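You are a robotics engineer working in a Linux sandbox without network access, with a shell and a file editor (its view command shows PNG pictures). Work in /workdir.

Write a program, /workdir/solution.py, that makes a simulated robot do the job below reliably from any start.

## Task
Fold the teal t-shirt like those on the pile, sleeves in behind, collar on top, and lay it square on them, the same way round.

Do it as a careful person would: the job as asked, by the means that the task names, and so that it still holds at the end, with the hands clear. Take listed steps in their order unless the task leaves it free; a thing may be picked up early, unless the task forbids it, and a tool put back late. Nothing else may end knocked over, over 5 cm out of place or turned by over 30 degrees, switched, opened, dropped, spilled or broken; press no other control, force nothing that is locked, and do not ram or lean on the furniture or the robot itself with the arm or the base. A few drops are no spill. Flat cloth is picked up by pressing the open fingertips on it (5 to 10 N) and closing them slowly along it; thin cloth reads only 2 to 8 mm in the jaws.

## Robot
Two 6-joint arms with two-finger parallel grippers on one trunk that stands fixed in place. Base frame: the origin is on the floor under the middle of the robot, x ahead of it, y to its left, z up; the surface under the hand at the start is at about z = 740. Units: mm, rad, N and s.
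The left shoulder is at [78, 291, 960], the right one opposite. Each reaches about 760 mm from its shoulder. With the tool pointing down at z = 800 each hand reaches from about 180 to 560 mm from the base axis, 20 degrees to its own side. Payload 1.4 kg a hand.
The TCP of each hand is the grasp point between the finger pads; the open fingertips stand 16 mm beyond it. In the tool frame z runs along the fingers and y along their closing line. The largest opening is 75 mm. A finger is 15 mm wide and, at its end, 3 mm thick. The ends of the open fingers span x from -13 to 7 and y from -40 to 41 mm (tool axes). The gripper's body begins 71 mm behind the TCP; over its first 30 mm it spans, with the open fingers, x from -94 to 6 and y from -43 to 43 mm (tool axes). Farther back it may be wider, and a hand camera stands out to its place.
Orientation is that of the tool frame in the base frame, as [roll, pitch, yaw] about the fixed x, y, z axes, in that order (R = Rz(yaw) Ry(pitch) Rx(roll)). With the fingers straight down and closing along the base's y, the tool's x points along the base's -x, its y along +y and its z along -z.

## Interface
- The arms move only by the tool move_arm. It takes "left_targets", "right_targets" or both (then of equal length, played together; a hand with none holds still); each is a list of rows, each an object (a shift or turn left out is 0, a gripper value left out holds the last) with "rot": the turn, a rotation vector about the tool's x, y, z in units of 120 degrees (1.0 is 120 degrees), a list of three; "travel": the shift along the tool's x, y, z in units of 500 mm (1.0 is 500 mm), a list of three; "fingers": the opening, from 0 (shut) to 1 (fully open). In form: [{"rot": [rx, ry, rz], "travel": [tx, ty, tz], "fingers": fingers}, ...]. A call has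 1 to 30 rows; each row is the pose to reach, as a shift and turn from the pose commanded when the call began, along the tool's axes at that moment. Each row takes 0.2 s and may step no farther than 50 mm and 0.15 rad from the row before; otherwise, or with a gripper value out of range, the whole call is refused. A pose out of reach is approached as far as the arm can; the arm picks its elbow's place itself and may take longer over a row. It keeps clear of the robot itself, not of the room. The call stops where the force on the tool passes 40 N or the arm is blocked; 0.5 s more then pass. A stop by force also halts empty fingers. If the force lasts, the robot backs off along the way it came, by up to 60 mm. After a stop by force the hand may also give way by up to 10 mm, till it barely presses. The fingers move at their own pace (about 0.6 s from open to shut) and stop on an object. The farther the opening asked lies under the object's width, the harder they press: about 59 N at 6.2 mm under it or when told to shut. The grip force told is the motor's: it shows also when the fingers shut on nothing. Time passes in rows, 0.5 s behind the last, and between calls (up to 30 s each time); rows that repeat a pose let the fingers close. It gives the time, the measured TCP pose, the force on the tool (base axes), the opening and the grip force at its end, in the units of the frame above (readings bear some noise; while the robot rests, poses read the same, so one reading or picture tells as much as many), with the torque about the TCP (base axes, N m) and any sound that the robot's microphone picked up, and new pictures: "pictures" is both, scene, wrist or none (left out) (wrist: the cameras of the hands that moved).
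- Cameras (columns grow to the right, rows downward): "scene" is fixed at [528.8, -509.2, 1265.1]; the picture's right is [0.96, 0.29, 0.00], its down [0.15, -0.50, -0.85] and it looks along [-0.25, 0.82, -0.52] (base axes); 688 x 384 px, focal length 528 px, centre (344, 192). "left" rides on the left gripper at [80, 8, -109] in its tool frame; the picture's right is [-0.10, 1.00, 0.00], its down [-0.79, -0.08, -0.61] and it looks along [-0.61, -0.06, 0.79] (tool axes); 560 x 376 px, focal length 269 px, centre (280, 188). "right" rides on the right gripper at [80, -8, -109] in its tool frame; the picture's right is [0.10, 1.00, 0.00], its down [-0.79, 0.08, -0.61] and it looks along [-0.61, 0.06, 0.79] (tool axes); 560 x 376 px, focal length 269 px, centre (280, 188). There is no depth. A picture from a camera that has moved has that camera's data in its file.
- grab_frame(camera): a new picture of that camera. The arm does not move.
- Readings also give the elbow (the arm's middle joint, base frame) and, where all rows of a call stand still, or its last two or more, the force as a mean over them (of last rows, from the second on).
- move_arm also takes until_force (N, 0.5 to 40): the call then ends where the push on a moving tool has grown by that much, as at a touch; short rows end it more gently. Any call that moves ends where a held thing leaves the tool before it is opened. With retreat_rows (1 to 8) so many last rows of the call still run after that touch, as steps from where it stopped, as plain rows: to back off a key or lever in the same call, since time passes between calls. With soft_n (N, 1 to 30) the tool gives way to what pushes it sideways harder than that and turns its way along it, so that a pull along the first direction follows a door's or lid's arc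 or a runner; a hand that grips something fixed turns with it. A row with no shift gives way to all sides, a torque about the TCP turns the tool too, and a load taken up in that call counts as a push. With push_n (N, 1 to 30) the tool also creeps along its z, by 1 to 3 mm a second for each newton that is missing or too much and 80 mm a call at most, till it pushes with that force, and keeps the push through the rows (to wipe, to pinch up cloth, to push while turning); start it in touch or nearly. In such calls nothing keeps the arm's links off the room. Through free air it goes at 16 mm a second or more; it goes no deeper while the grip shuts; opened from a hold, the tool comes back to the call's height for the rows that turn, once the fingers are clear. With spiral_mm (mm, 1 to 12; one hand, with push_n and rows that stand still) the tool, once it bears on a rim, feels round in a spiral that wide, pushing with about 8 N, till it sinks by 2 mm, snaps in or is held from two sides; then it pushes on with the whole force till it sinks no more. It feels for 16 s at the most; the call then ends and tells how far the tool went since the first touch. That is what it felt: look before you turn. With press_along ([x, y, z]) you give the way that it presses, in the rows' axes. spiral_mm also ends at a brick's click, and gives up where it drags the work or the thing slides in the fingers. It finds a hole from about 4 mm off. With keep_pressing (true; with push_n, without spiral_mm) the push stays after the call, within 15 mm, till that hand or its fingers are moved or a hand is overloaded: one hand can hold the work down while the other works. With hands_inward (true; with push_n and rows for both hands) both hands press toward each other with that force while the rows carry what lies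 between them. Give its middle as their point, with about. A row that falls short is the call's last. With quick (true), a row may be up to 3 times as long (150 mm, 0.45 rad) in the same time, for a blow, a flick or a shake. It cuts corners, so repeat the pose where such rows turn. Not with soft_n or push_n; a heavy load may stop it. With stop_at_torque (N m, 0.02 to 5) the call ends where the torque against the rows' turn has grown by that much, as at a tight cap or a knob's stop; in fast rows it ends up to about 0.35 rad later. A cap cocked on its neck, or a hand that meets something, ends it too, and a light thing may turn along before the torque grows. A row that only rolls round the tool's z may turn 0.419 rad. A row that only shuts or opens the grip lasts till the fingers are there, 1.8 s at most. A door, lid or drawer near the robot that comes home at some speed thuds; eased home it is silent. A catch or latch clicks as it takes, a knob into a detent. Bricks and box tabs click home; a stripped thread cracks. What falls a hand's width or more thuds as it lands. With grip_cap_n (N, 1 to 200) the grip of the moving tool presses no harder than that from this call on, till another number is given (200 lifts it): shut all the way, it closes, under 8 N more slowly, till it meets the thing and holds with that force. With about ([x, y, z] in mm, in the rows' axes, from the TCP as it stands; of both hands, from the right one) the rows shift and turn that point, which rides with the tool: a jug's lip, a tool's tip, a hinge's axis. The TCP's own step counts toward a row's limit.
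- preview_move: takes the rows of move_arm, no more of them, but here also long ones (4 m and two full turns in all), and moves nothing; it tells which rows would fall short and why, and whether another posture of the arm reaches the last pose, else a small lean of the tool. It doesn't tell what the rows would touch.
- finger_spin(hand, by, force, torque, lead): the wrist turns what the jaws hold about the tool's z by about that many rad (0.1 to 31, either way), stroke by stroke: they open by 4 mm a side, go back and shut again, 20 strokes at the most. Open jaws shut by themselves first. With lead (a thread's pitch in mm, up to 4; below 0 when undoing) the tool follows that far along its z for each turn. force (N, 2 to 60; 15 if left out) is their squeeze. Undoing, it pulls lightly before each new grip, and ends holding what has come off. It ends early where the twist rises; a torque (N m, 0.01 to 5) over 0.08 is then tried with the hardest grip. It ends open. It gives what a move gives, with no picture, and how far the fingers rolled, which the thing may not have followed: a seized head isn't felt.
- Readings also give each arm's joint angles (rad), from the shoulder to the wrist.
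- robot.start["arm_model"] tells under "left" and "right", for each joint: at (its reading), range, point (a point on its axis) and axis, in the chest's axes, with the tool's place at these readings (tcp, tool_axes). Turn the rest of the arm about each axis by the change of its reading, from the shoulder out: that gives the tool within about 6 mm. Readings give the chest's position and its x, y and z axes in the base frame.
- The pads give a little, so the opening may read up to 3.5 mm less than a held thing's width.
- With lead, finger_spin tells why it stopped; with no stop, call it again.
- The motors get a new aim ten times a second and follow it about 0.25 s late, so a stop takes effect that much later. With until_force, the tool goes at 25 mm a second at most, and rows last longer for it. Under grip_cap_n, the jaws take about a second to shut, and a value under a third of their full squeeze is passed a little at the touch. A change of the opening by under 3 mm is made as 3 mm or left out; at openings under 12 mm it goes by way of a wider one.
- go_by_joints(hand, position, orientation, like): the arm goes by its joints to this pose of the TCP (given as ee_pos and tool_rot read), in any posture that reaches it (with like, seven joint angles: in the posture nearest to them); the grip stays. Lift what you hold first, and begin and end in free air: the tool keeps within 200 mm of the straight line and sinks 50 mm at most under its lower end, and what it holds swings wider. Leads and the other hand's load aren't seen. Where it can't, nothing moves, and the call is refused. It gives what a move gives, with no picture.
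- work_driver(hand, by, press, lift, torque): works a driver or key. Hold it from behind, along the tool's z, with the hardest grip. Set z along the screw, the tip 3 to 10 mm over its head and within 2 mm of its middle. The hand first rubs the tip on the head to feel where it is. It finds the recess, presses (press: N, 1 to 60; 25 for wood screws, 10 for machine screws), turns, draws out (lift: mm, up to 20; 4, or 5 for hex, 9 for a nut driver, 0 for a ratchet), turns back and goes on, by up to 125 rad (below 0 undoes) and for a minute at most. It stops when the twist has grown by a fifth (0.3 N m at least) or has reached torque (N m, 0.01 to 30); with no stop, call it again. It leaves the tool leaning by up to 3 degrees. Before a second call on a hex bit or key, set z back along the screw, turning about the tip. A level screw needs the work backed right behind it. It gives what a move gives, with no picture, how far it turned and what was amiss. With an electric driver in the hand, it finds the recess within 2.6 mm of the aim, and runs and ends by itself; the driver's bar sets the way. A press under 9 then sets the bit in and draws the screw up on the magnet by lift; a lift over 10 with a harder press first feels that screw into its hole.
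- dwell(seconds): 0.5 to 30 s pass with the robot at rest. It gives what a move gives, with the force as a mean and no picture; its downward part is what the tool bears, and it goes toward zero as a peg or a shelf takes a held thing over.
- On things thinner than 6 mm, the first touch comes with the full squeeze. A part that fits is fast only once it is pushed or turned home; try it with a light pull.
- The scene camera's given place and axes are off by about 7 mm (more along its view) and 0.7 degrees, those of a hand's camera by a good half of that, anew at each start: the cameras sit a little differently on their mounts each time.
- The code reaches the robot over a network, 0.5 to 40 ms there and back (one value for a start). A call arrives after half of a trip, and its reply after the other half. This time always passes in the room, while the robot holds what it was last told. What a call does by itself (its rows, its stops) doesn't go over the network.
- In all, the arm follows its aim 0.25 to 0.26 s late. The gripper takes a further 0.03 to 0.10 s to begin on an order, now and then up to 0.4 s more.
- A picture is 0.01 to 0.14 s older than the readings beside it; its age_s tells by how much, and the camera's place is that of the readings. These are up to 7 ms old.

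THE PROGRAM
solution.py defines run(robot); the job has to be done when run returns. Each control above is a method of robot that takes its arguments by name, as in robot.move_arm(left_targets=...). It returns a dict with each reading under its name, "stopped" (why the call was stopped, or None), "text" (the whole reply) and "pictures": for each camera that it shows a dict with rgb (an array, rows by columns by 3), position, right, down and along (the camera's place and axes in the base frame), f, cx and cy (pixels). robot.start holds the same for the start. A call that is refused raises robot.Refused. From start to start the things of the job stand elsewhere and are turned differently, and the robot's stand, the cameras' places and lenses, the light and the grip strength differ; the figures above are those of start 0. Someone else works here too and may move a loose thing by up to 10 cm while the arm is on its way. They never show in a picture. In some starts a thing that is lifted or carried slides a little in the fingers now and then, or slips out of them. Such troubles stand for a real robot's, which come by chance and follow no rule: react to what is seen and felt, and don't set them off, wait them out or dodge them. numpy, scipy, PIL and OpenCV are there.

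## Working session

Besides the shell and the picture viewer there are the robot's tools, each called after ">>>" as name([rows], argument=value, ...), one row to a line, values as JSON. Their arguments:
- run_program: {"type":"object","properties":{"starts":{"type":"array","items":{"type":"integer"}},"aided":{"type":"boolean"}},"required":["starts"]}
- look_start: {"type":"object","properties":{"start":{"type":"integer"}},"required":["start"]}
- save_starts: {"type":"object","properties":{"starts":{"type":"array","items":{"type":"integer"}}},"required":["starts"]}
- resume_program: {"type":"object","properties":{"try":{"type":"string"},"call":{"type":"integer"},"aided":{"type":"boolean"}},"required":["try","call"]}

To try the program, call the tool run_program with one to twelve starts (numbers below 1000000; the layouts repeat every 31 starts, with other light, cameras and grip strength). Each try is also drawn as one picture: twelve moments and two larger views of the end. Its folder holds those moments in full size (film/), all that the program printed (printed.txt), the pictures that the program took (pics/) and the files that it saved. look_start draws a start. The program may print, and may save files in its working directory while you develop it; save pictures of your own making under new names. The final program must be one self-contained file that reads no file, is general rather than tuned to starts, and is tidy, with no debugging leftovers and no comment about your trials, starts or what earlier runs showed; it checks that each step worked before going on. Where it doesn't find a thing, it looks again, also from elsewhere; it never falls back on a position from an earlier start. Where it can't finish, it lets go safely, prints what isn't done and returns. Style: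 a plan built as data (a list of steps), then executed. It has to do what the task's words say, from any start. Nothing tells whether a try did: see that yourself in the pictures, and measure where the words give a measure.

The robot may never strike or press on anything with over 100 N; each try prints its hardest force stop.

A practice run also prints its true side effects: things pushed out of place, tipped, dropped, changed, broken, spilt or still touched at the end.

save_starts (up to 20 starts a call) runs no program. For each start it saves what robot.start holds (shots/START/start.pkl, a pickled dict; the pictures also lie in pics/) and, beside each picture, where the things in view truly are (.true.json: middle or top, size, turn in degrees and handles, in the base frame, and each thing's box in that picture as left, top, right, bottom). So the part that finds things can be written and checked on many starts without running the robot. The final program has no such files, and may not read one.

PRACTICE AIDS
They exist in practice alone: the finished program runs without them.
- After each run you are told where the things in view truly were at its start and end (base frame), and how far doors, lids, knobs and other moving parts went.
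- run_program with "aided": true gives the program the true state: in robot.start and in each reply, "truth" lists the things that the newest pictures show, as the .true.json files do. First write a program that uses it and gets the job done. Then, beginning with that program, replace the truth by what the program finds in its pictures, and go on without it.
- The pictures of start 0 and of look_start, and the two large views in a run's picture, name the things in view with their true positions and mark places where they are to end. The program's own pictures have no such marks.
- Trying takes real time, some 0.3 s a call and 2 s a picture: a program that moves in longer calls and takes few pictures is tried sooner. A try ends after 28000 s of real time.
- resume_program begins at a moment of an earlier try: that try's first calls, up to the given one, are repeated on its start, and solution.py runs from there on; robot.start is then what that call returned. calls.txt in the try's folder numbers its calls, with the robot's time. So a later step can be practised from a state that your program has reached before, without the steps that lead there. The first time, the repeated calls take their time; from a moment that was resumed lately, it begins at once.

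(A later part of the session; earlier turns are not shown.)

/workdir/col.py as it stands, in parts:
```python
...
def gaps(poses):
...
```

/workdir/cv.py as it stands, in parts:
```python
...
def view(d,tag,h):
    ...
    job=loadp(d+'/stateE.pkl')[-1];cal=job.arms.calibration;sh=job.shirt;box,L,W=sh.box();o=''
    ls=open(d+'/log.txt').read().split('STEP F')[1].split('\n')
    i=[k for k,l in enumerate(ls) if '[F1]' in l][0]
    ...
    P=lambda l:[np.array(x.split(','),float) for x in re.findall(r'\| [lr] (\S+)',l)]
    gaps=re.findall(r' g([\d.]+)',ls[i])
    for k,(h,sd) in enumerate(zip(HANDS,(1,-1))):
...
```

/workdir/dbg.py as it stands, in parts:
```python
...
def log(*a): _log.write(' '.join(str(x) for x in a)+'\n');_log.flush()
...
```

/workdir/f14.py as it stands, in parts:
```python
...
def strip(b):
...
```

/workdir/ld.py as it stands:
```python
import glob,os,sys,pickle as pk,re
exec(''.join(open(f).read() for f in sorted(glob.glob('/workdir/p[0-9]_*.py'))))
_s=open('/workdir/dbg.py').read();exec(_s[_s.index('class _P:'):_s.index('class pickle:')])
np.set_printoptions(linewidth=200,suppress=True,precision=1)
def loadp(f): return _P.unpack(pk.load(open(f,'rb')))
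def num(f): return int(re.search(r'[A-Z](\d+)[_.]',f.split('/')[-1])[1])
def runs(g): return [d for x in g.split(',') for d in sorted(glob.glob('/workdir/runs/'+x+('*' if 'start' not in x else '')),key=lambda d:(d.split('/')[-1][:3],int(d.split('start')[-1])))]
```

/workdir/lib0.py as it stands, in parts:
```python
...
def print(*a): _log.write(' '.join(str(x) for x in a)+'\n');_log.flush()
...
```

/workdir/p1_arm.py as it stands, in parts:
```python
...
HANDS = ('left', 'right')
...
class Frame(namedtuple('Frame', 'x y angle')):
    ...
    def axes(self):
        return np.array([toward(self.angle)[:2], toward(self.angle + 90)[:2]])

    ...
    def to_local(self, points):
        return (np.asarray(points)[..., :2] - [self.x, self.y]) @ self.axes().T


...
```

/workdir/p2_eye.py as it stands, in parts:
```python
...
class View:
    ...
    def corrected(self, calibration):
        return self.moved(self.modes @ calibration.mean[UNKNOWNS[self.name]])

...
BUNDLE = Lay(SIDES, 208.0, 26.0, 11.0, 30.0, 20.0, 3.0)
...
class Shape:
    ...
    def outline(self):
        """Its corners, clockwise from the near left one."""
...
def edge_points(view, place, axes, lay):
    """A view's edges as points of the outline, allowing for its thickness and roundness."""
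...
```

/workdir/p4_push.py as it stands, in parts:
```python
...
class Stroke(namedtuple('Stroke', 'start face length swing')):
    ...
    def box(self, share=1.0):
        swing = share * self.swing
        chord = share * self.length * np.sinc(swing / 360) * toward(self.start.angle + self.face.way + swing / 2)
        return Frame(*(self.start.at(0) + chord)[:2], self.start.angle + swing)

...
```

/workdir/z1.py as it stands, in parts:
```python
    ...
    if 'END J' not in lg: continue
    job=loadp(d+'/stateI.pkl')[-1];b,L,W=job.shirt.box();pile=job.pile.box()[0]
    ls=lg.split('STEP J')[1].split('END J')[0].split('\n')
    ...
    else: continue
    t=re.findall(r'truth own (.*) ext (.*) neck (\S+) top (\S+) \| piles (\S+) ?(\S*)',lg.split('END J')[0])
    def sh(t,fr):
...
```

View /workdir/pics/m.png

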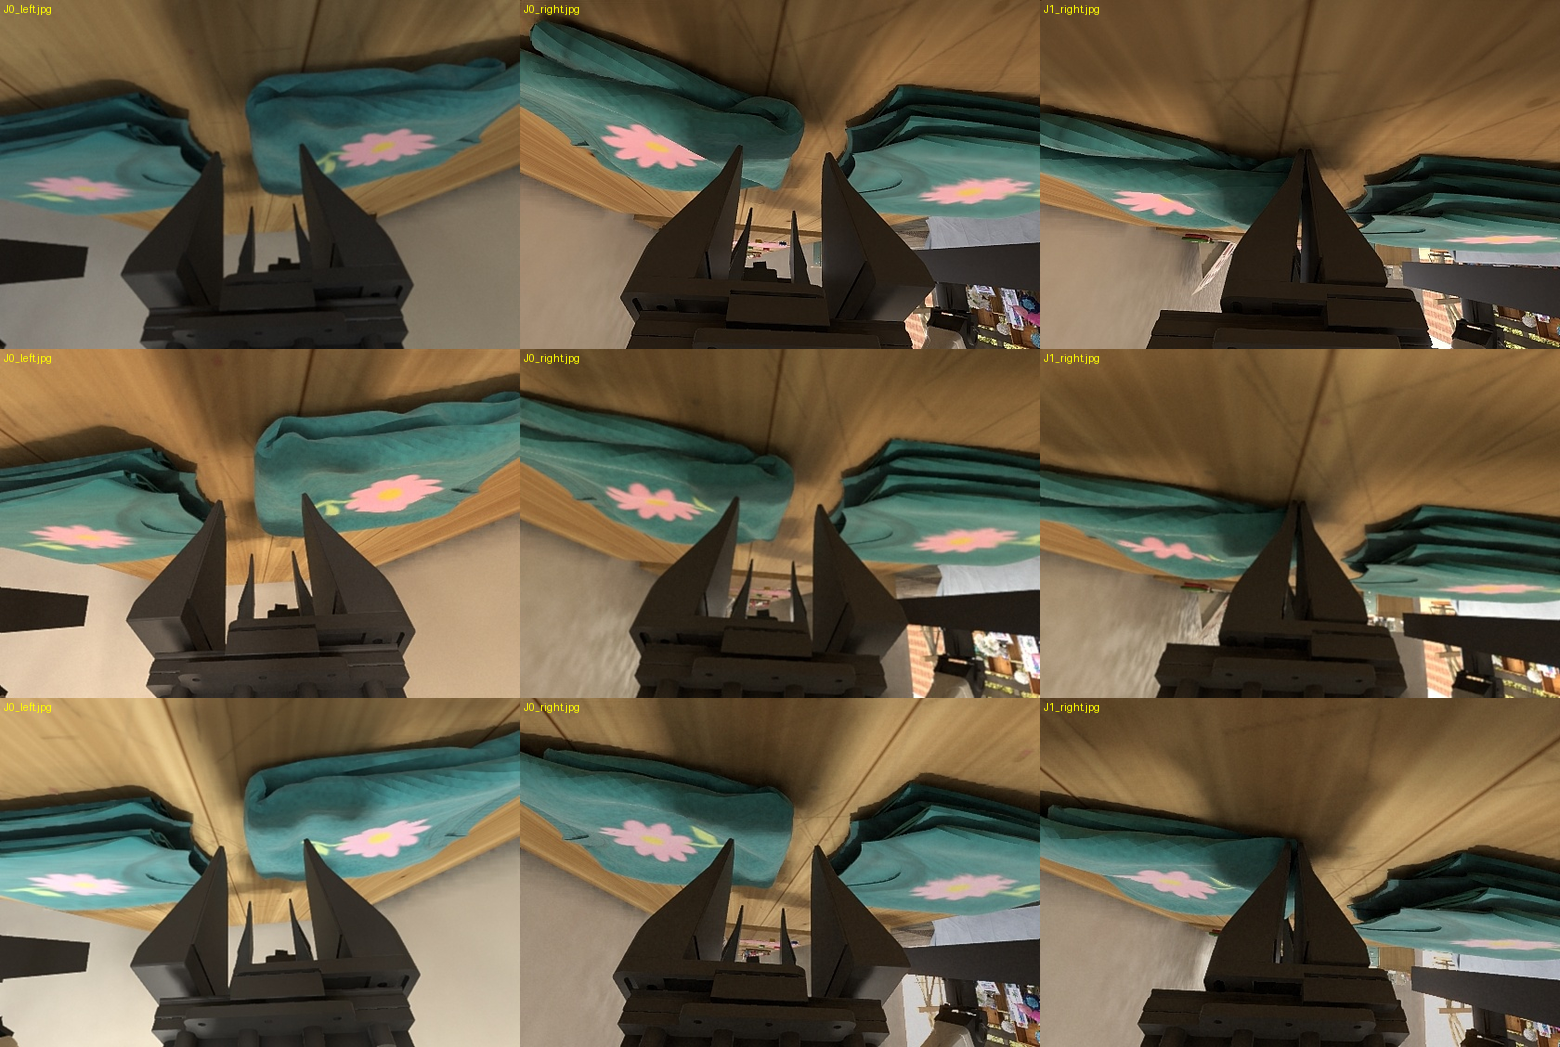

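```bash
cd /workdir && cat > z3.py <<'EOF'
from cv import *
R=[]
for d in runs(sys.argv[1]):
    lg=open(d+'/log.txt').read()
    if 'END J' not in lg: continue
    job=loadp(d+'/stateI.pkl')[-1];sh=job.shirt;b,L,W=sh.box();cal=job.arms.calibration
    t=re.findall(r'truth own (.*) ext (.*) neck (\S+) top (\S+) \| piles (\S+) ?(\S*)',lg.split('END I')[0])[-1]
    ext=b.to_local(np.array(eval(t[1])));ext=ext[np.argsort(np.arctan2(ext[:,1],ext[:,0]))]
    ls=lg.split('STEP J')[1].split('\n');l1=[l for l in ls if '[J1]' in l][0];gaps=re.findall(r' g([\d.]+)',l1)
    o='';r=[]
    for k,(h,sd) in enumerate(zip(HANDS,(1,-1))):
        v=view(d,'J0',h);pts,fac,rays,dep=edge_points(v,*v.corrected(cal),BUNDLE);u,w=(b.to_local(pts)*[1,sd]+[L/2,0]).T;fu,fv=(fac@b.axes().T*[1,sd]).T
        on_end=(fu<-.7)&(abs(u)<22)&(abs(w-W/2+35)<22);e=np.median(u[on_end])
        on_side=(fv>.7)&(abs(w-W/2+5)<25)&(abs(u-e-22)<14);s=np.median(w[on_side])
        tr=ext[3 if sd>0 else 0]*[1,sd]+[L/2,0];fit=b.to_local(sh.outline()[0 if sd>0 else -1])*[1,sd]+[L/2,0]
        o+=' | %s n%2d,%2d local %5.1f,%5.1f fit %5.1f,%5.1f true %5.1f,%5.1f inset %4.1f gap %s'%(h[0],on_end.sum(),on_side.sum(),e,s,*fit,*tr,s-W/2+17,gaps[k]);r+=[e,s,*fit,*tr,W/2]
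    print(d[-11:],o);R.append(r)
R=np.array(R)
for k in(0,7): print('local-true',np.nanmean(R[:,k:k+2]-R[:,k+4:k+6],0),np.nanstd(R[:,k:k+2]-R[:,k+4:k+6],0),'fit-true',np.mean(R[:,k+2:k+4]-R[:,k+4:k+6],0),np.std(R[:,k+2:k+4]-R[:,k+4:k+6],0),'box',np.std(R[:,k+4]),np.std(R[:,k+6]-R[:,k+5]))
EOF
python3 z3.py '058,060' 2>&1 | grep -v Warn
```

```text
058_start11  | l n13,16 local   2.1, 92.9 fit   1.9, 88.7 true   9.5, 86.8 inset 20.1 gap 4.4 | r n15,13 local  -1.1, 88.5 fit  -1.9, 88.7 true  -2.8, 81.9 inset 15.7 gap 5.8
058_start13  | l n 5,16 local   0.5, 86.2 fit   0.3, 86.0 true   3.4, 79.7 inset 14.3 gap 5.1 | r n17,14 local  -0.4, 83.5 fit  -0.3, 86.0 true   4.0, 82.4 inset 11.7 gap 3.8
058_start17  | l n16,15 local   0.8, 92.9 fit  -1.2, 89.9 true  -0.2, 80.3 inset 14.1 gap 4.3 | r n 6,16 local   4.6, 92.7 fit   1.2, 89.9 true   4.1, 85.1 inset 13.9 gap 3.1
058_start18  | l n14,15 local   1.2, 82.4 fit   3.7, 86.7 true   1.9, 77.9 inset  8.4 gap 3.9 | r n 9,15 local  -2.3, 92.5 fit  -3.7, 86.7 true  -2.6, 86.3 inset 18.5 gap 5.6
058_start19  | l n16,14 local  10.7, 83.7 fit   5.6, 80.7 true  17.5, 82.9 inset  9.1 gap 1.9 | r n 7,15 local   0.7, 75.7 fit  -5.6, 80.7 true   4.4, 79.5 inset  1.1 gap 2.8
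058_start22  | l n 6,16 local   0.5, 85.9 fit   2.5, 89.7 true   1.6, 84.5 inset 10.9 gap 5.5 | r n16,15 local   3.8, 87.5 fit  -2.5, 89.7 true   2.0, 82.5 inset 12.6 gap 2.9
058_start26  | l n10,15 local   2.9, 87.7 fit   2.9, 82.6 true   5.7, 79.6 inset  7.5 gap 2.4 | r n13,15 local   1.7, 89.2 fit  -2.9, 82.6 true   1.3, 83.3 inset  9.0 gap 3.7
058_start28  | l n17,16 local   0.9, 87.9 fit  -1.1, 84.3 true   2.8, 72.5 inset 15.0 gap 4.2 | r n 4,12 local  -1.4, 80.7 fit   1.1, 84.3 true  12.2, 86.1 inset  7.8 gap 5.0
058_start29  | l n17,12 local   0.8, 87.1 fit   0.1, 83.3 true   0.9, 75.2 inset 13.8 gap 4.0 | r n17,15 local   2.9, 87.2 fit  -0.1, 83.3 true   1.1, 76.8 inset 14.0 gap 3.6
058_start30  | l n19,16 local   3.6, 88.8 fit   1.3, 85.3 true   6.4, 80.9 inset 13.8 gap 2.4 | r n16,16 local  -1.0, 89.2 fit  -1.3, 85.3 true   3.0, 80.5 inset 14.2 gap 4.9
060_start34  | l n13,15 local   1.3, 95.6 fit  -0.0, 92.3 true   3.7, 84.9 inset 16.1 gap 4.2 | r n13,15 local   1.6, 94.6 fit   0.0, 92.3 true   4.5, 84.9 inset 15.2 gap 3.6
060_start38  | l n 3,14 local   4.8, 88.8 fit   3.3, 91.6 true   7.5, 88.2 inset 12.6 gap 5.0 | r n11, 8 local   0.0, 81.1 fit  -3.3, 91.6 true  -1.4, 75.6 inset  4.9 gap 2.0
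060_start40  | l n13,16 local   2.4, 87.5 fit  -0.6, 84.3 true  -2.6, 74.6 inset 13.9 gap 3.5 | r n 4,15 local   1.7, 87.8 fit   0.6, 84.3 true   2.0, 86.1 inset 14.2 gap 3.7
060_start44  | l n12,15 local   4.4, 92.1 fit   2.9, 92.8 true   7.9, 83.7 inset 14.4 gap 4.4 | r n13,14 local   2.2, 80.8 fit  -2.9, 92.8 true  11.7, 90.2 inset  3.2 gap 4.0
060_start45  | l n11,14 local  -0.8, 90.0 fit  -0.8, 91.7 true  -0.4, 79.9 inset 13.4 gap 4.4 | r n14,16 local   3.2, 91.8 fit   0.8, 91.7 true   3.5, 88.0 inset 15.3 gap 4.4
060_start47  | l n15,15 local   3.6, 91.8 fit   2.3, 87.3 true   9.3, 86.8 inset 17.9 gap 5.0 | r n10, 7 local  -2.6, 68.5 fit  -2.3, 87.3 true  -1.3, 73.0 inset -5.4 gap 1.3
060_start48  | l n 9,16 local   4.6, 93.5 fit   2.2, 88.1 true   2.1, 82.2 inset 18.5 gap 4.6 | r n10,16 local   2.1, 92.4 fit  -2.2, 88.1 true   0.3, 75.2 inset 17.4 gap 3.2
060_start50  | l n 8,12 local   6.2, 97.4 fit   8.1, 92.7 true   6.8, 87.2 inset 20.8 gap 3.9 | r n 7,10 local  -0.5, 69.1 fit  -8.1, 92.7 true  -0.7, 72.9 inset -7.5 gap 2.0
060_start53  | l n12,14 local  -1.2, 86.7 fit   1.1, 89.1 true   0.2, 88.4 inset 10.5 gap 5.7 | r n 3,15 local  10.0, 87.7 fit  -1.1, 89.1 true   6.2, 78.8 inset 11.5 gap 2.7
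060_start55  | l n14,15 local   2.5, 87.8 fit   3.3, 85.5 true   2.9, 87.3 inset 15.0 gap 4.8 | r n13,16 local  -0.7, 88.7 fit  -3.3, 85.5 true  -5.2, 75.1 inset 15.9 gap 3.6
060_start57  | l n11,16 local   0.3, 91.1 fit  -1.6, 87.8 true  -4.0, 83.9 inset 14.2 gap 5.8 | r n16,15 local   1.2, 88.5 fit   1.6, 87.8 true   5.6, 82.4 inset 11.6 gap 2.3
060_start59  | l n19,14 local  -0.2, 87.4 fit  -0.8, 77.2 true  -5.5, 69.9 inset 14.1 gap 3.3 | r n 6,14 local   3.2, 83.5 fit   0.8, 77.2 true   4.3, 82.4 inset 10.2 gap 2.8
local-true [-1.2  7.6] [3.3 5. ] fit-true [-1.9  5.5] [3.8 3.9] box 5.016574129375109 4.969555155908732
local-true [-1.2  4.2] [4.1 6.4] fit-true [-4.1  5.8] [3.8 6.1] box 4.163198460770854 4.812500107141807
```

```bash
cd /workdir && sed -n '/STEP K/,$p' runs/060_start34/log.txt | cut -c1-200 | tail -14; echo; grep -B6 -A5 "NOTE" runs/060_start38/log.txt runs/060_start44/log.txt -h | cut -c1-200; echo; sed -n '/STEP I/,/END I/p' runs/060_start59/log.txt | cut -c1-200 | head -26
```

```text
   c99 t229   | r 367,49,855,98,-2,-1 lag 1,-1,6,0,0,-0 F-6,-8,0 g75.0
   c100 t232   | r 373,59,742,98,-3,-1 lag 3,3,17,0,1,-1 F0,1,5 g75.0
   c101 t238   | r 412,-223,745,112,-7,1 lag -4,6,-5,0,1,1 F3,3,-3 g75.0
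   c102 t239   | r 397,-198,750,112,-7,2 lag -4,-3,-7,-0,-0,1 F-0,0,-2 g75.0
   c103 t240   | r 395,-200,916,112,-7,3 lag -2,-1,-3,0,-0,1 F-2,-2,-3 g75.0
   c104 t245 [K0]  | r 358,-239,1031,-36,12,2 lag 1,1,-3,0,-1,0 F4,1,2 g75.0
   c105 t249 [K1]  | r 379,-401,1026,53,12,-5 lag -1,0,0,-0,-0,-0 F2,1,1 g75.0
   c106 t251 [K2]  | r 339,-327,1040,9,12,-0 lag 2,-0,-1,0,0,0 F1,0,-0 g75.0
  locate 6 [ 148.5 -420.    20.   225.9   89.2   68.8  220.7   93.   115.9] m0.60 box [ 467.2 -317.3   14.5  223.8  183.4]
  FAILED the shirt doesn't lie as it should
  truth own [[518, -246, 789], [559, -353, 788], [489, -263, 790], [505, -322, 793]] ext [[322, -267], [382, -432], [578, -383], [503, -181]] neck 558,-277,783 top 811.0 | piles 461,-313,19 469,-308,1
   c107 t252   | l 380,381,979,-20,15,0 lag 0,1,-0,0,0,0 F-2,-1,-1 g74.7 | r 339,-327,1040,9,12,-0 lag 2,-0,-1,0,0,0 F2,-0,1 g75.0
   c108 t252   | l 372,383,1003,-20,14,-0 lag -1,0,-5,0,-1,-0 F-2,-0,-2 g74.7 | r 330,-328,1068,9,17,-1 lag -1,-1,-3,-0,-1,-0 F-2,-0,-3 g75.0
   c109 t254   | l 370,380,1078,-20,20,2 lag -1,0,-3,-0,-1,-0 F-3,-1,-4 g74.7 | r 334,-327,1119,9,28,-3 lag 0,-1,-3,-0,-1,-0 F-1,2,-4 g75.0

   c79 t206 [I7]  | r 261,-160,1012,-16,11,-0 lag -4,-1,-1,0,-0,-0 F-1,-2,-1 g75.0
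   c80 t209 [I8]  | r 342,-300,1011,74,11,-0 lag -2,-0,-1,-0,-0,-0 F-2,1,-2 g75.0
  locate 4 [  47.7 -135.3   -9.8  223.4   83.    99.3  226.7   83.1   93.6] m0.92 box [ 378.6 -190.9   -9.   221.   179.5]
  PUSH [ 378.6 -190.9   -9. ] way 90 L 134 swing 12 -> [385.6 -57.3   3.1] open 1.0 [ 380.4 -290.4  740.   -99.    -8.     0. ] | truth 374,-189,-8 383,-199,-11
   c81 t211   | l 383,381,978,-20,15,-0 lag 3,0,-1,0,0,-0 F2,0,1 g74.8
   c82 t217   | r 375,-321,852,-99,-8,0 lag -1,-1,3,0,1,1 F-1,1,1 g75.0
  NOTE 83 ['stopped in row 10 (right hand): the force on the tool passed its limit at 40 N (the readings are from after the stop); the commanded pose is now the measured one']
   c83 t219   | r 378,-322,740,-99,-8,0 lag 0,0,0,0,0,0 F-0,-1,0 g75.0
   c84 t223   | r 409,-160,741,-87,-7,0 lag 1,-6,-1,-0,1,1 F-4,-3,1 g75.0
   c85 t224   | r 410,-191,747,-87,-7,-0 lag -1,-1,-5,0,-0,-1 F3,2,-3 g75.0
   c86 t225   | r 410,-191,908,-87,-7,-1 lag 1,-0,-8,0,0,-1 F-0,-0,-2 g75.0
   c87 t230 [I9]  | r 276,-176,1056,46,14,-0 lag 3,-0,-1,-0,-0,-0 F2,-0,0 g75.0
--
   c126 t332 [K5]  | r 250,-448,1044,-23,9,1 lag -0,-3,-1,0,-0,0 F1,-3,1 g74.8
  locate 6 [  48.2 -503.     1.3  222.4   81.   110.5  226.1   90.1  104.8] m0.88 box [ 383.3 -496.2    3.2  221.9  193.2]
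  PUSH [ 391.5 -489.8    9.6] way -90 L 85 swing 12 -> [ 414.5 -571.4   21.9] open 0.05 [ 348.8 -404.7  740.    69.6  -14.     0. ] | truth 375,-480,10 387,-474,7
   c127 t333   | l 381,379,980,-20,15,0 lag 1,-1,0,0,0,0 F-1,-1,-0 g75.0
   c128 t337   | r 345,-376,851,69,-13,-0 lag 2,-1,2,-0,0,-0 F-0,-2,3 g4.2
   c129 t340   | r 346,-377,738,70,-14,-0 lag 3,-2,14,0,-1,-1 F-3,3,12 g4.5
  NOTE 130 ['stopped in row 13 (right hand): the force on the tool passed its limit at 40 N (the readings are from after the stop); the commanded pose is now the measured one']
   c130 t343   | r 351,-454,740,83,-7,3 lag 0,0,0,0,0,0 F-0,1,1 g4.2
   c131 t344   | r 341,-431,748,83,-8,3 lag 1,-6,-3,-0,-1,-0 F3,-1,-3 g4.2
   c132 t345   | r 341,-430,910,83,-8,3 lag -0,0,-6,-0,-0,0 F-1,1,-3 g4.2
   c133 t350 [K6]  | r 348,-425,1035,-71,10,1 lag 1,0,-6,0,0,-0 F1,-1,-2 g74.5
   c134 t354 [K7]  | r 272,-570,1032,18,10,-4 lag -1,2,2,-0,-0,-1 F0,1,0 g74.5
--
  truth own [[736, 9, 745], [738, -87, 743], [707, 6, 750], [726, -76, 759]] ext [[555, 32], [573, -141], [776, -134], [767, 61]] neck 782,-35,742 top 773.0 | piles 325,-325,10 336,-313,7
  END H call 60 real 700
STEP I bring the pile within reach of both hands
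  PUSH [ 328.  -326.7    9.6] way 90 L 86 swing -26 -> [ 332.8 -241.9  -16.1] open 1.0 [ 305.1 -430.   740.   -80.4   -8.     0. ] | truth 325,-325,10 336,-313,7
   c61 t137   | l 384,379,981,-20,15,-0 lag 4,-1,1,0,0,-0 F4,2,1 g75.0
   c62 t142   | r 311,-461,852,-80,-7,0 lag 2,-2,3,1,1,0 F2,-1,2 g74.8
  NOTE 63 ['stopped in row 11 (right hand): the force on the tool passed its limit at 40 N (the readings are from after the stop); the commanded pose is now the measured one']
   c63 t145   | r 313,-462,741,-80,-7,0 lag 0,0,0,0,0,0 F-0,0,1 g74.8
   c64 t148   | r 268,-328,745,-104,2,0 lag 1,-3,-1,-0,0,-0 F2,-2,-1 g74.8
   c65 t150   | r 258,-357,754,-104,21,-0 lag -2,0,-2,-0,-0,-0 F-0,-1,-3 g74.8
   c66 t151   | r 256,-355,920,-104,21,-1 lag -2,2,-4,-0,-0,-0 F-2,-1,-3 g74.8
   c67 t155 [I0]  | r 198,-297,1031,23,19,-1 lag -0,-0,-3,-1,-0,-0 F0,0,-2 g74.8

STEP I bring the pile within reach of both hands
  PUSH [ 461.4 -628.7   21.4] way 90 L 120 swing -22 -> [ 439.4 -511.5   -0.2] open 1.0 [ 448.1 -739.2  740.   -68.6   28.     0. ] | truth 454,-630,22 462,-621,19
   c61 t128   | l 383,380,978,-20,15,-0 lag 3,-0,-1,0,0,-0 F4,1,2 g75.0
   c62 t131   | r 455,-764,850,-68,33,-0 lag -2,1,2,0,-0,-0 F-6,6,-1 g75.0
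   c63 t134   | r 461,-771,745,-69,33,-0 lag 1,-4,21,-0,1,-0 F-4,6,5 g75.0
   c64 t139   | r 396,-624,764,-90,-4,2 lag 9,-15,10,1,4,2 F6,-6,4 g74.9
   c65 t140   | r 400,-654,781,-89,-0,3 lag 4,0,5,0,0,1 F-2,4,0 g75.0
   c66 t141   | r 386,-639,935,-90,5,5 lag -1,-0,-5,-0,-1,-0 F-6,6,-3 g75.0
   c67 t144 [I0]  | r 288,-476,1058,-22,14,-0 lag 1,-4,-0,-0,0,-0 F1,-2,0 g75.0
  locate 2 [ 111.7 -532.8    2.7  232.    83.1   88.4  228.3  159.4  140.7] m0.89 box [ 451.  -548.7    5.9  216.2  235.8]
   c68 t146 [I1]  | r 393,-413,1013,-65,11,0 lag -0,0,0,0,0,0 F-6,2,-4 g75.0
   c69 t149 [I2]  | r 338,-563,1010,26,12,-2 lag 0,1,3,0,-0,-0 F-2,3,-3 g75.0
  locate 4 [ 107.8 -527.4    1.3  227.3   73.5   80.8  225.4  170.1  145.2] m0.73 box [ 444.8 -560.2    5.5  220.2  234.8]
  PUSH [ 444.8 -560.2    5.5] way 90 L 483 swing 1 -> [392.6 -80.1   6.9] open 1.0 [ 454.7 -657.7  740.   -84.5   16.     0. ] | truth 439,-520,1 454,-582,10
   c70 t151   | l 382,380,977,-20,15,-0 lag 2,-0,-2,0,-0,-0 F2,1,1 g75.0
   c71 t155   | r 454,-684,851,-84,22,0 lag 0,-0,3,0,0,-0 F0,0,0 g75.0
   c72 t158   | r 466,-697,745,-84,23,1 lag 9,-10,22,0,3,2 F-1,0,4 g75.0
   c74 t168   | r 408,-183,749,-83,-7,0 lag 3,-6,1,0,1,0 F2,-2,-0 g75.0
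   c75 t169   | r 407,-212,757,-83,-7,-1 lag -5,1,-4,-0,-0,-1 F0,0,-3 g75.0
   c76 t170   | r 405,-212,923,-83,-7,-1 lag -1,-0,-4,0,-0,-0 F-2,0,-1 g75.0
   c77 t174 [I3]  | r 282,-161,1057,48,13,-0 lag 1,-1,-1,-0,-0,-0 F0,-0,-1 g75.0
  locate 2 [ 57.9 -30.3   1.3 226.2  88.9  97.1 229.6 153.7 139. ] m0.86 box [395.4 -49.5   4.3 218.4 239.3]
   c78 t176 [I4]  | r 274,-35,1014,5,11,0 lag -1,-2,1,-0,-0,0 F-1,-3,-3 g75.0
   c79 t180 [I5]  | r 397,-138,1011,95,12,-1 lag -1,-0,2,0,-0,-1 F-2,0,-0 g75.0
  locate 4 [ 57.  -30.8   0.8 223.2  87.5  97.1 235.9 150.4 136.8] m0.89 box [395.1 -51.5   3.9 216.7 235.9]
  PUSH [395.1 -51.5   3.9] way -90 L 28 swing 5 -> [398.2 -79.5   8.8] open 1.0 [355.5  37.  740.   93.9  -8.    0. ] | truth 390,-27,0 401,-78,8
```

```bash
cd /workdir && cat > z4.py <<'EOF'
from ld import *
for d in runs(sys.argv[1]):
    ls=open(d+'/log.txt').read().split('\n');o=''
    for i,l in enumerate(ls):
        if 'PUSH' not in l: continue
        rows=[]
        for x in ls[i+1:i+12]:
            m=re.findall(r'\| r (\S+) lag (\S+) F(\S+)',x)
            if m: rows.append([np.array(y.split(','),float) for y in m[0]])
        k=[j for j,r in enumerate(rows) if r[0][2]<770][0];a=rows[k];b=rows[k+1]
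        o+=' | r%3.0f t%3.0f z%3.0f lag%3.0f F%2.0f > z%3.0f'%(np.hypot(a[0][0]-60,a[0][1]+300),a[0][4],a[0][2]-740,a[1][2],a[2][2],b[0][2]-740)
    print(d[-7:],o)
EOF
python3 z4.py 060; python3 - <<'EOF'
import sys;sys.argv=['x']
exec(open('/workdir/ld.py').read())
for d in runs('060'):
    o=''
    for f in sorted(glob.glob(d+'/fit_[JK]*.pkl')):
        o+=' %s %.2f'%(f[-8:-4].strip('t_'),loadp(f)[-1].match)
    print(d[-7:],o)
EOF
```

```text
start34  | r468 t -7 z -1 lag 14 F 5 > z  3 | r413 t -7 z  0 lag 15 F 6 > z  3 | r476 t -3 z  2 lag 17 F 5 > z  5
start38  | r550 t 17 z  2 lag 19 F 6 > z  4 | r302 t -8 z -1 lag 15 F13 > z  2 | r291 t -8 z -1 lag 15 F14 > z  2 | r319 t -8 z  0 lag  0 F 0 > z  1 | r492 t  1 z -2 lag 15 F 5 > z  1 | r331 t -7 z -2 lag 14 F11 > z  0 | r296 t-14 z -2 lag 14 F12 > z  0
start40  | r595 t 30 z  5 lag 20 F 6 > z  8 | r351 t -8 z  2 lag 17 F 9 > z  4 | r474 t -3 z  1 lag 17 F 6 > z  4 | r349 t -8 z  1 lag 17 F 9 > z  2 | r354 t-14 z  1 lag 17 F 8 > z  4
start44  | r300 t -7 z  1 lag  0 F 1 > z  5 | r260 t -9 z -1 lag 15 F17 > z  2 | r279 t-15 z -1 lag 15 F14 > z  1 | r346 t-15 z -1 lag 15 F11 > z  2 | r572 t 25 z  4 lag 21 F 6 > z  6 | r515 t  9 z  1 lag 18 F 6 > z 16 | r415 t -7 z  0 lag 16 F 6 > z  2 | r456 t -3 z -2 lag 14 F 5 > z  4
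start45  | r333 t -7 z -2 lag 13 F 7 > z  0 | r323 t -8 z -3 lag 13 F10 > z  1 | r484 t  1 z  1 lag 16 F 6 > z  5 | r387 t -7 z  0 lag 15 F 8 > z  3
start47  | r503 t  5 z  3 lag 18 F 4 > z  6 | r465 t -7 z -1 lag 14 F 5 > z  2
start48  | r426 t -7 z  2 lag 17 F 7 > z  6 | r483 t -3 z -1 lag 15 F 6 > z  4
start50  | r593 t 31 z  4 lag 20 F 6 > z 13 | r556 t 25 z  3 lag 19 F 5 > z  7 | r427 t -7 z  0 lag 15 F 5 > z  2 | r459 t -7 z  3 lag 18 F 6 > z  5 | r402 t -9 z  0 lag 15 F 6 > z  5
start53  | r605 t 32 z  3 lag 18 F 3 > z 15 | r372 t -7 z -1 lag 15 F 8 > z  2 | r360 t -7 z -1 lag 15 F 7 > z  2 | r411 t -7 z  1 lag 16 F 7 > z  3 | r409 t -8 z  0 lag 15 F 8 > z  2 | r490 t -5 z -2 lag 14 F 4 > z  2 | r507 t  7 z  0 lag 15 F 5 > z  6
start55  | r512 t  9 z  0 lag 15 F 4 > z  3 | r459 t -7 z  0 lag 15 F 5 > z  3
start57  | r606 t 29 z  4 lag 20 F 5 > z 19 | r389 t -7 z  1 lag 16 F 9 > z  7 | r370 t -8 z  1 lag 16 F 9 > z  5 | r423 t -7 z  3 lag 18 F 6 > z  7 | r422 t -8 z  2 lag 17 F 8 > z  5 | r504 t -3 z  1 lag 16 F 5 > z  7
start59  | r619 t 33 z  5 lag 21 F 5 > z 24 | r568 t 23 z  5 lag 22 F 4 > z  9 | r475 t -3 z 14 lag 30 F 8 > z 46 | r477 t -3 z  0 lag 15 F 4 > z  5 | r364 t -7 z  0 lag 16 F 8 > z  4 | r342 t-14 z  0 lag 16 F 8 > z  3 | r396 t-15 z  0 lag 16 F 8 > z  4
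start34  J7 0.66 K2 0.60
start38  J8 0.85 K2 0.95 K5 0.88 K8 0.89
start40  J7 0.89 K2 0.94 K5 0.88 K8 0.86
start44  J7 0.91 K2 0.86 K5 0.89 K8 0.90
start45  J7 0.85 K2 0.94 K5 0.93
start47  J9 0.87 K2 0.95
start48  J7 0.88 K2 0.89
start50  J9 0.85 K2 0.83 K5 0.87
start53  J7 0.89 K11 0.87 K2 0.85 K5 0.93 K8 0.93
start55  J7 0.85 K2 0.86
start57  J8 0.70 K2 0.78 K5 0.66 K8 0.67
start59  J7 0.92 K11 0.92 K2 0.95 K5 0.96 K8 0.93
```

```bash
cd /workdir && cat x6.py; ls runs | grep 059; head -30 runs/059_start*/log.txt | cut -c1-160 | head -40; cat w7.py w8.py | head -50
```

```text
def experiment(job):
    arms=job.arms;rng=np.random.default_rng(int(arms.reply['left_ee_pos'][0]));rec=[]
    park(job,['left'])
    n=0
    while n<9:
        st=Frame(rng.uniform(300,520),rng.uniform(-600,-40),rng.uniform(-30,35));face=FACES[rng.choice([0,0,1,1,2])];L=rng.uniform(120,300)
        s=Stroke(st,face,L,rng.uniform(-1,1)*face.bend*L*.7)
        ps=[s.fingers(Pusher('right',180,-8,60.),sh,0,0,0) for sh in np.linspace(0,1,int(L/24)+1)]
        if not all(ps): continue
        n+=1
        arms.travel(raised(ps[0],110),fingers=1);arms.move(raised(ps[0],45),ps[0],step=14.,level=True)
        for i,p in enumerate(ps):
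            if i: arms.move(p,step=14.,level=True)
            rec.append((n,i,arms.command['right'],arms.reading('right'),arms.reply['right_joint angles'] if 'right_joint angles' in arms.reply else None,list(arms.reply)))
        arms.travel(raised(ps[-1],110))
    pickle.p.dump(rec,open('rec.pkl','wb'))
PLAN[:]=[('experiment',experiment)]
059_start11
059_start13
059_start18
059_start19
059_start22
059_start28
059_start30
059_start9
==> runs/059_start11/log.txt <==
STEP A experiment
   c1 t2   | l 377,379,979,-20,14,-0 lag -3,-0,-1,0,-1,-0 F2,0,0 g75.0
   c2 t6   | r 353,-14,913,120,-7,-0 lag -0,0,3,-1,1,-0 F-2,-5,-1 g75.0
   c3 t8   | r 354,-12,805,120,-7,-1 lag 1,3,5,-0,1,-1 F0,1,2 g75.0
   c4 t9   | r 362,-36,793,120,-8,1 lag -4,-1,-7,-0,0,1 F2,4,-1 g75.0
   c5 t10   | r 375,-57,795,120,-8,1 lag -2,0,-5,-0,0,1 F2,4,-0 g75.0
   c6 t11   | r 387,-77,795,120,-8,1 lag -3,1,-5,-0,0,1 F2,4,-0 g75.0
   c7 t12   | r 400,-98,795,121,-8,1 lag -2,1,-5,-0,0,1 F1,1,-1 g75.0
   c8 t13   | r 412,-119,795,121,-8,1 lag -2,1,-5,-0,0,1 F5,4,-2 g75.0
   c9 t14   | r 424,-140,795,121,-8,1 lag -2,1,-5,-0,0,1 F4,4,-0 g75.0
   c10 t15   | r 438,-161,795,121,-8,1 lag -2,1,-5,-0,0,1 F3,1,-0 g75.0
   c11 t16   | r 449,-183,795,122,-8,1 lag -3,0,-5,-0,0,1 F2,2,-2 g75.0
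   c12 t17   | r 449,-183,902,122,-8,1 lag -3,-0,-8,-0,0,1 F-0,0,-3 g75.0
   c13 t23   | r 326,-686,908,-93,6,2 lag 3,0,3,0,0,1 F2,-5,2 g75.0
   c14 t26   | r 330,-694,802,-93,0,-0 lag 1,1,2,0,0,-0 F2,-3,1 g75.0
   c15 t27   | r 329,-668,792,-92,-4,-1 lag -3,1,-8,-0,-0,-1 F-2,3,-1 g75.0
   c16 t28   | r 335,-643,792,-90,-8,-1 lag -1,-1,-8,-0,-0,-1 F6,-10,-1 g75.0
   c17 t28   | r 336,-615,794,-88,-9,-1 lag -2,1,-6,-0,-1,-1 F4,-6,-0 g75.0
   c18 t29   | r 337,-589,794,-87,-8,-1 lag -3,-0,-6,-0,-0,-1 F3,-5,-1 g75.0
   c19 t30   | r 339,-562,795,-85,-8,-1 lag -2,0,-5,0,-0,-1 F3,-4,-0 g75.0
   c20 t31   | r 339,-535,796,-84,-9,-1 lag -2,1,-4,0,-1,-1 F4,-5,-2 g75.0
   c21 t32   | r 339,-508,796,-82,-9,-1 lag -2,0,-4,-0,-1,-1 F4,-4,-1 g75.0
   c22 t33   | r 337,-481,796,-80,-9,-0 lag -2,1,-4,0,-1,-0 F-1,1,-0 g75.0
   c23 t34   | r 335,-456,797,-79,-8,-1 lag -1,-0,-3,-0,-0,-1 F4,-4,-1 g75.0
   c24 t35   | r 333,-429,797,-77,-8,-0 lag -1,-0,-3,0,-0,-0 F3,-2,-1 g75.0
   c25 t36   | r 332,-427,904,-77,-8,-1 lag -2,1,-6,0,-0,-1 F-0,-0,-2 g75.0
   c26 t38   | r 274,-534,909,-118,-8,-1 lag -1,3,-1,1,-0,-1 F-2,3,-1 g75.0
   c27 t40   | r 276,-540,803,-118,-7,0 lag 1,-2,3,0,1,0 F-0,2,1 g75.0
   c28 t42   | r 286,-516,797,-119,-8,-0 lag -1,-1,-3,0,0,-0 F2,-3,-1 g75.0
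   c29 t42   | r 298,-493,797,-119,-8,-1 lag -1,-1,-3,0,-0,-1 F2,-2,-0 g75.0

==> runs/059_start13/log.txt <==
STEP A experiment
   c1 t2   | l 379,379,978,-20,15,0 lag -1,-1,-2,0,-0,0 F-4,-2,-3 g75.1
   c2 t5   | r 420,-436,911,-111,-8,0 lag -1,1,1,0,0,0 F-6,4,-1 g75.1
   c3 t7   | r 423,-439,806,-111,-8,1 lag 2,-2,6,0,0,1 F-1,1,1 g75.1
   c4 t9   | r 434,-415,802,-108,-8,0 lag -2,-2,2,-0,0,0 F-5,1,0 g75.1
   c5 t10   | r 450,-389,803,-104,-8,0 lag 0,-2,3,-0,0,0 F-5,2,0 g75.1
   c6 t11   | r 462,-364,804,-101,-8,1 lag 1,-2,4,-0,0,1 F1,-1,-0 g75.1
exec(''.join(open(f).read() for f in ('p1_arm.py','p2_eye.py','p3_move.py','p4_push.py')))
exec([l for l in open('w3.py') if l.startswith('PP=')][0])
def need(p,yaw,roll=0,cl=15):
    for t in range(-8,60,2):
        if clearances({'right':pose_at(p,yaw,t,roll)}).min()>cl: return t
    return 99
for n in (9,19,28,7,16,29,24,22,26):
    b=Frame(*PP[n]);print(n,PP[n],*['| u%d: %s'%(u,[need(b.at(u,-98-off,5),b.angle-90,0,cl) for off,cl in((28,15),(20,15),(20,6),(0,6))]) for u in(-70,-35,0)],'far',[need(b.at(122+o,0,5),b.angle,0,c) for o,c in((28,15),(20,6))])
exec(''.join(open(f).read() for f in ('p1_arm.py','p2_eye.py','p3_move.py')))
np.set_printoptions(linewidth=200,suppress=True,precision=0)
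for L in (Frame(389,-23,5),Frame(375,-30,9),Frame(400,-10,0)):
    o=[]
    for u,h,roll in((262-113,-15,0),(262-121,135,15),(-13,150,22),(-103,56,27)):
        P={hand:pose_at(L.at(u,s*78,h),L.angle-s*90,33,s*roll) for hand,s in zip(HANDS,SIDES)}
        o.append(make_room(P,{},level=roll==0)[1])
    print(L,*o)
S=Frame(650,0,5)
print(make_room({'left':pose_at(S.at(-21,0,-5),-20,15)},{},level=True))
```

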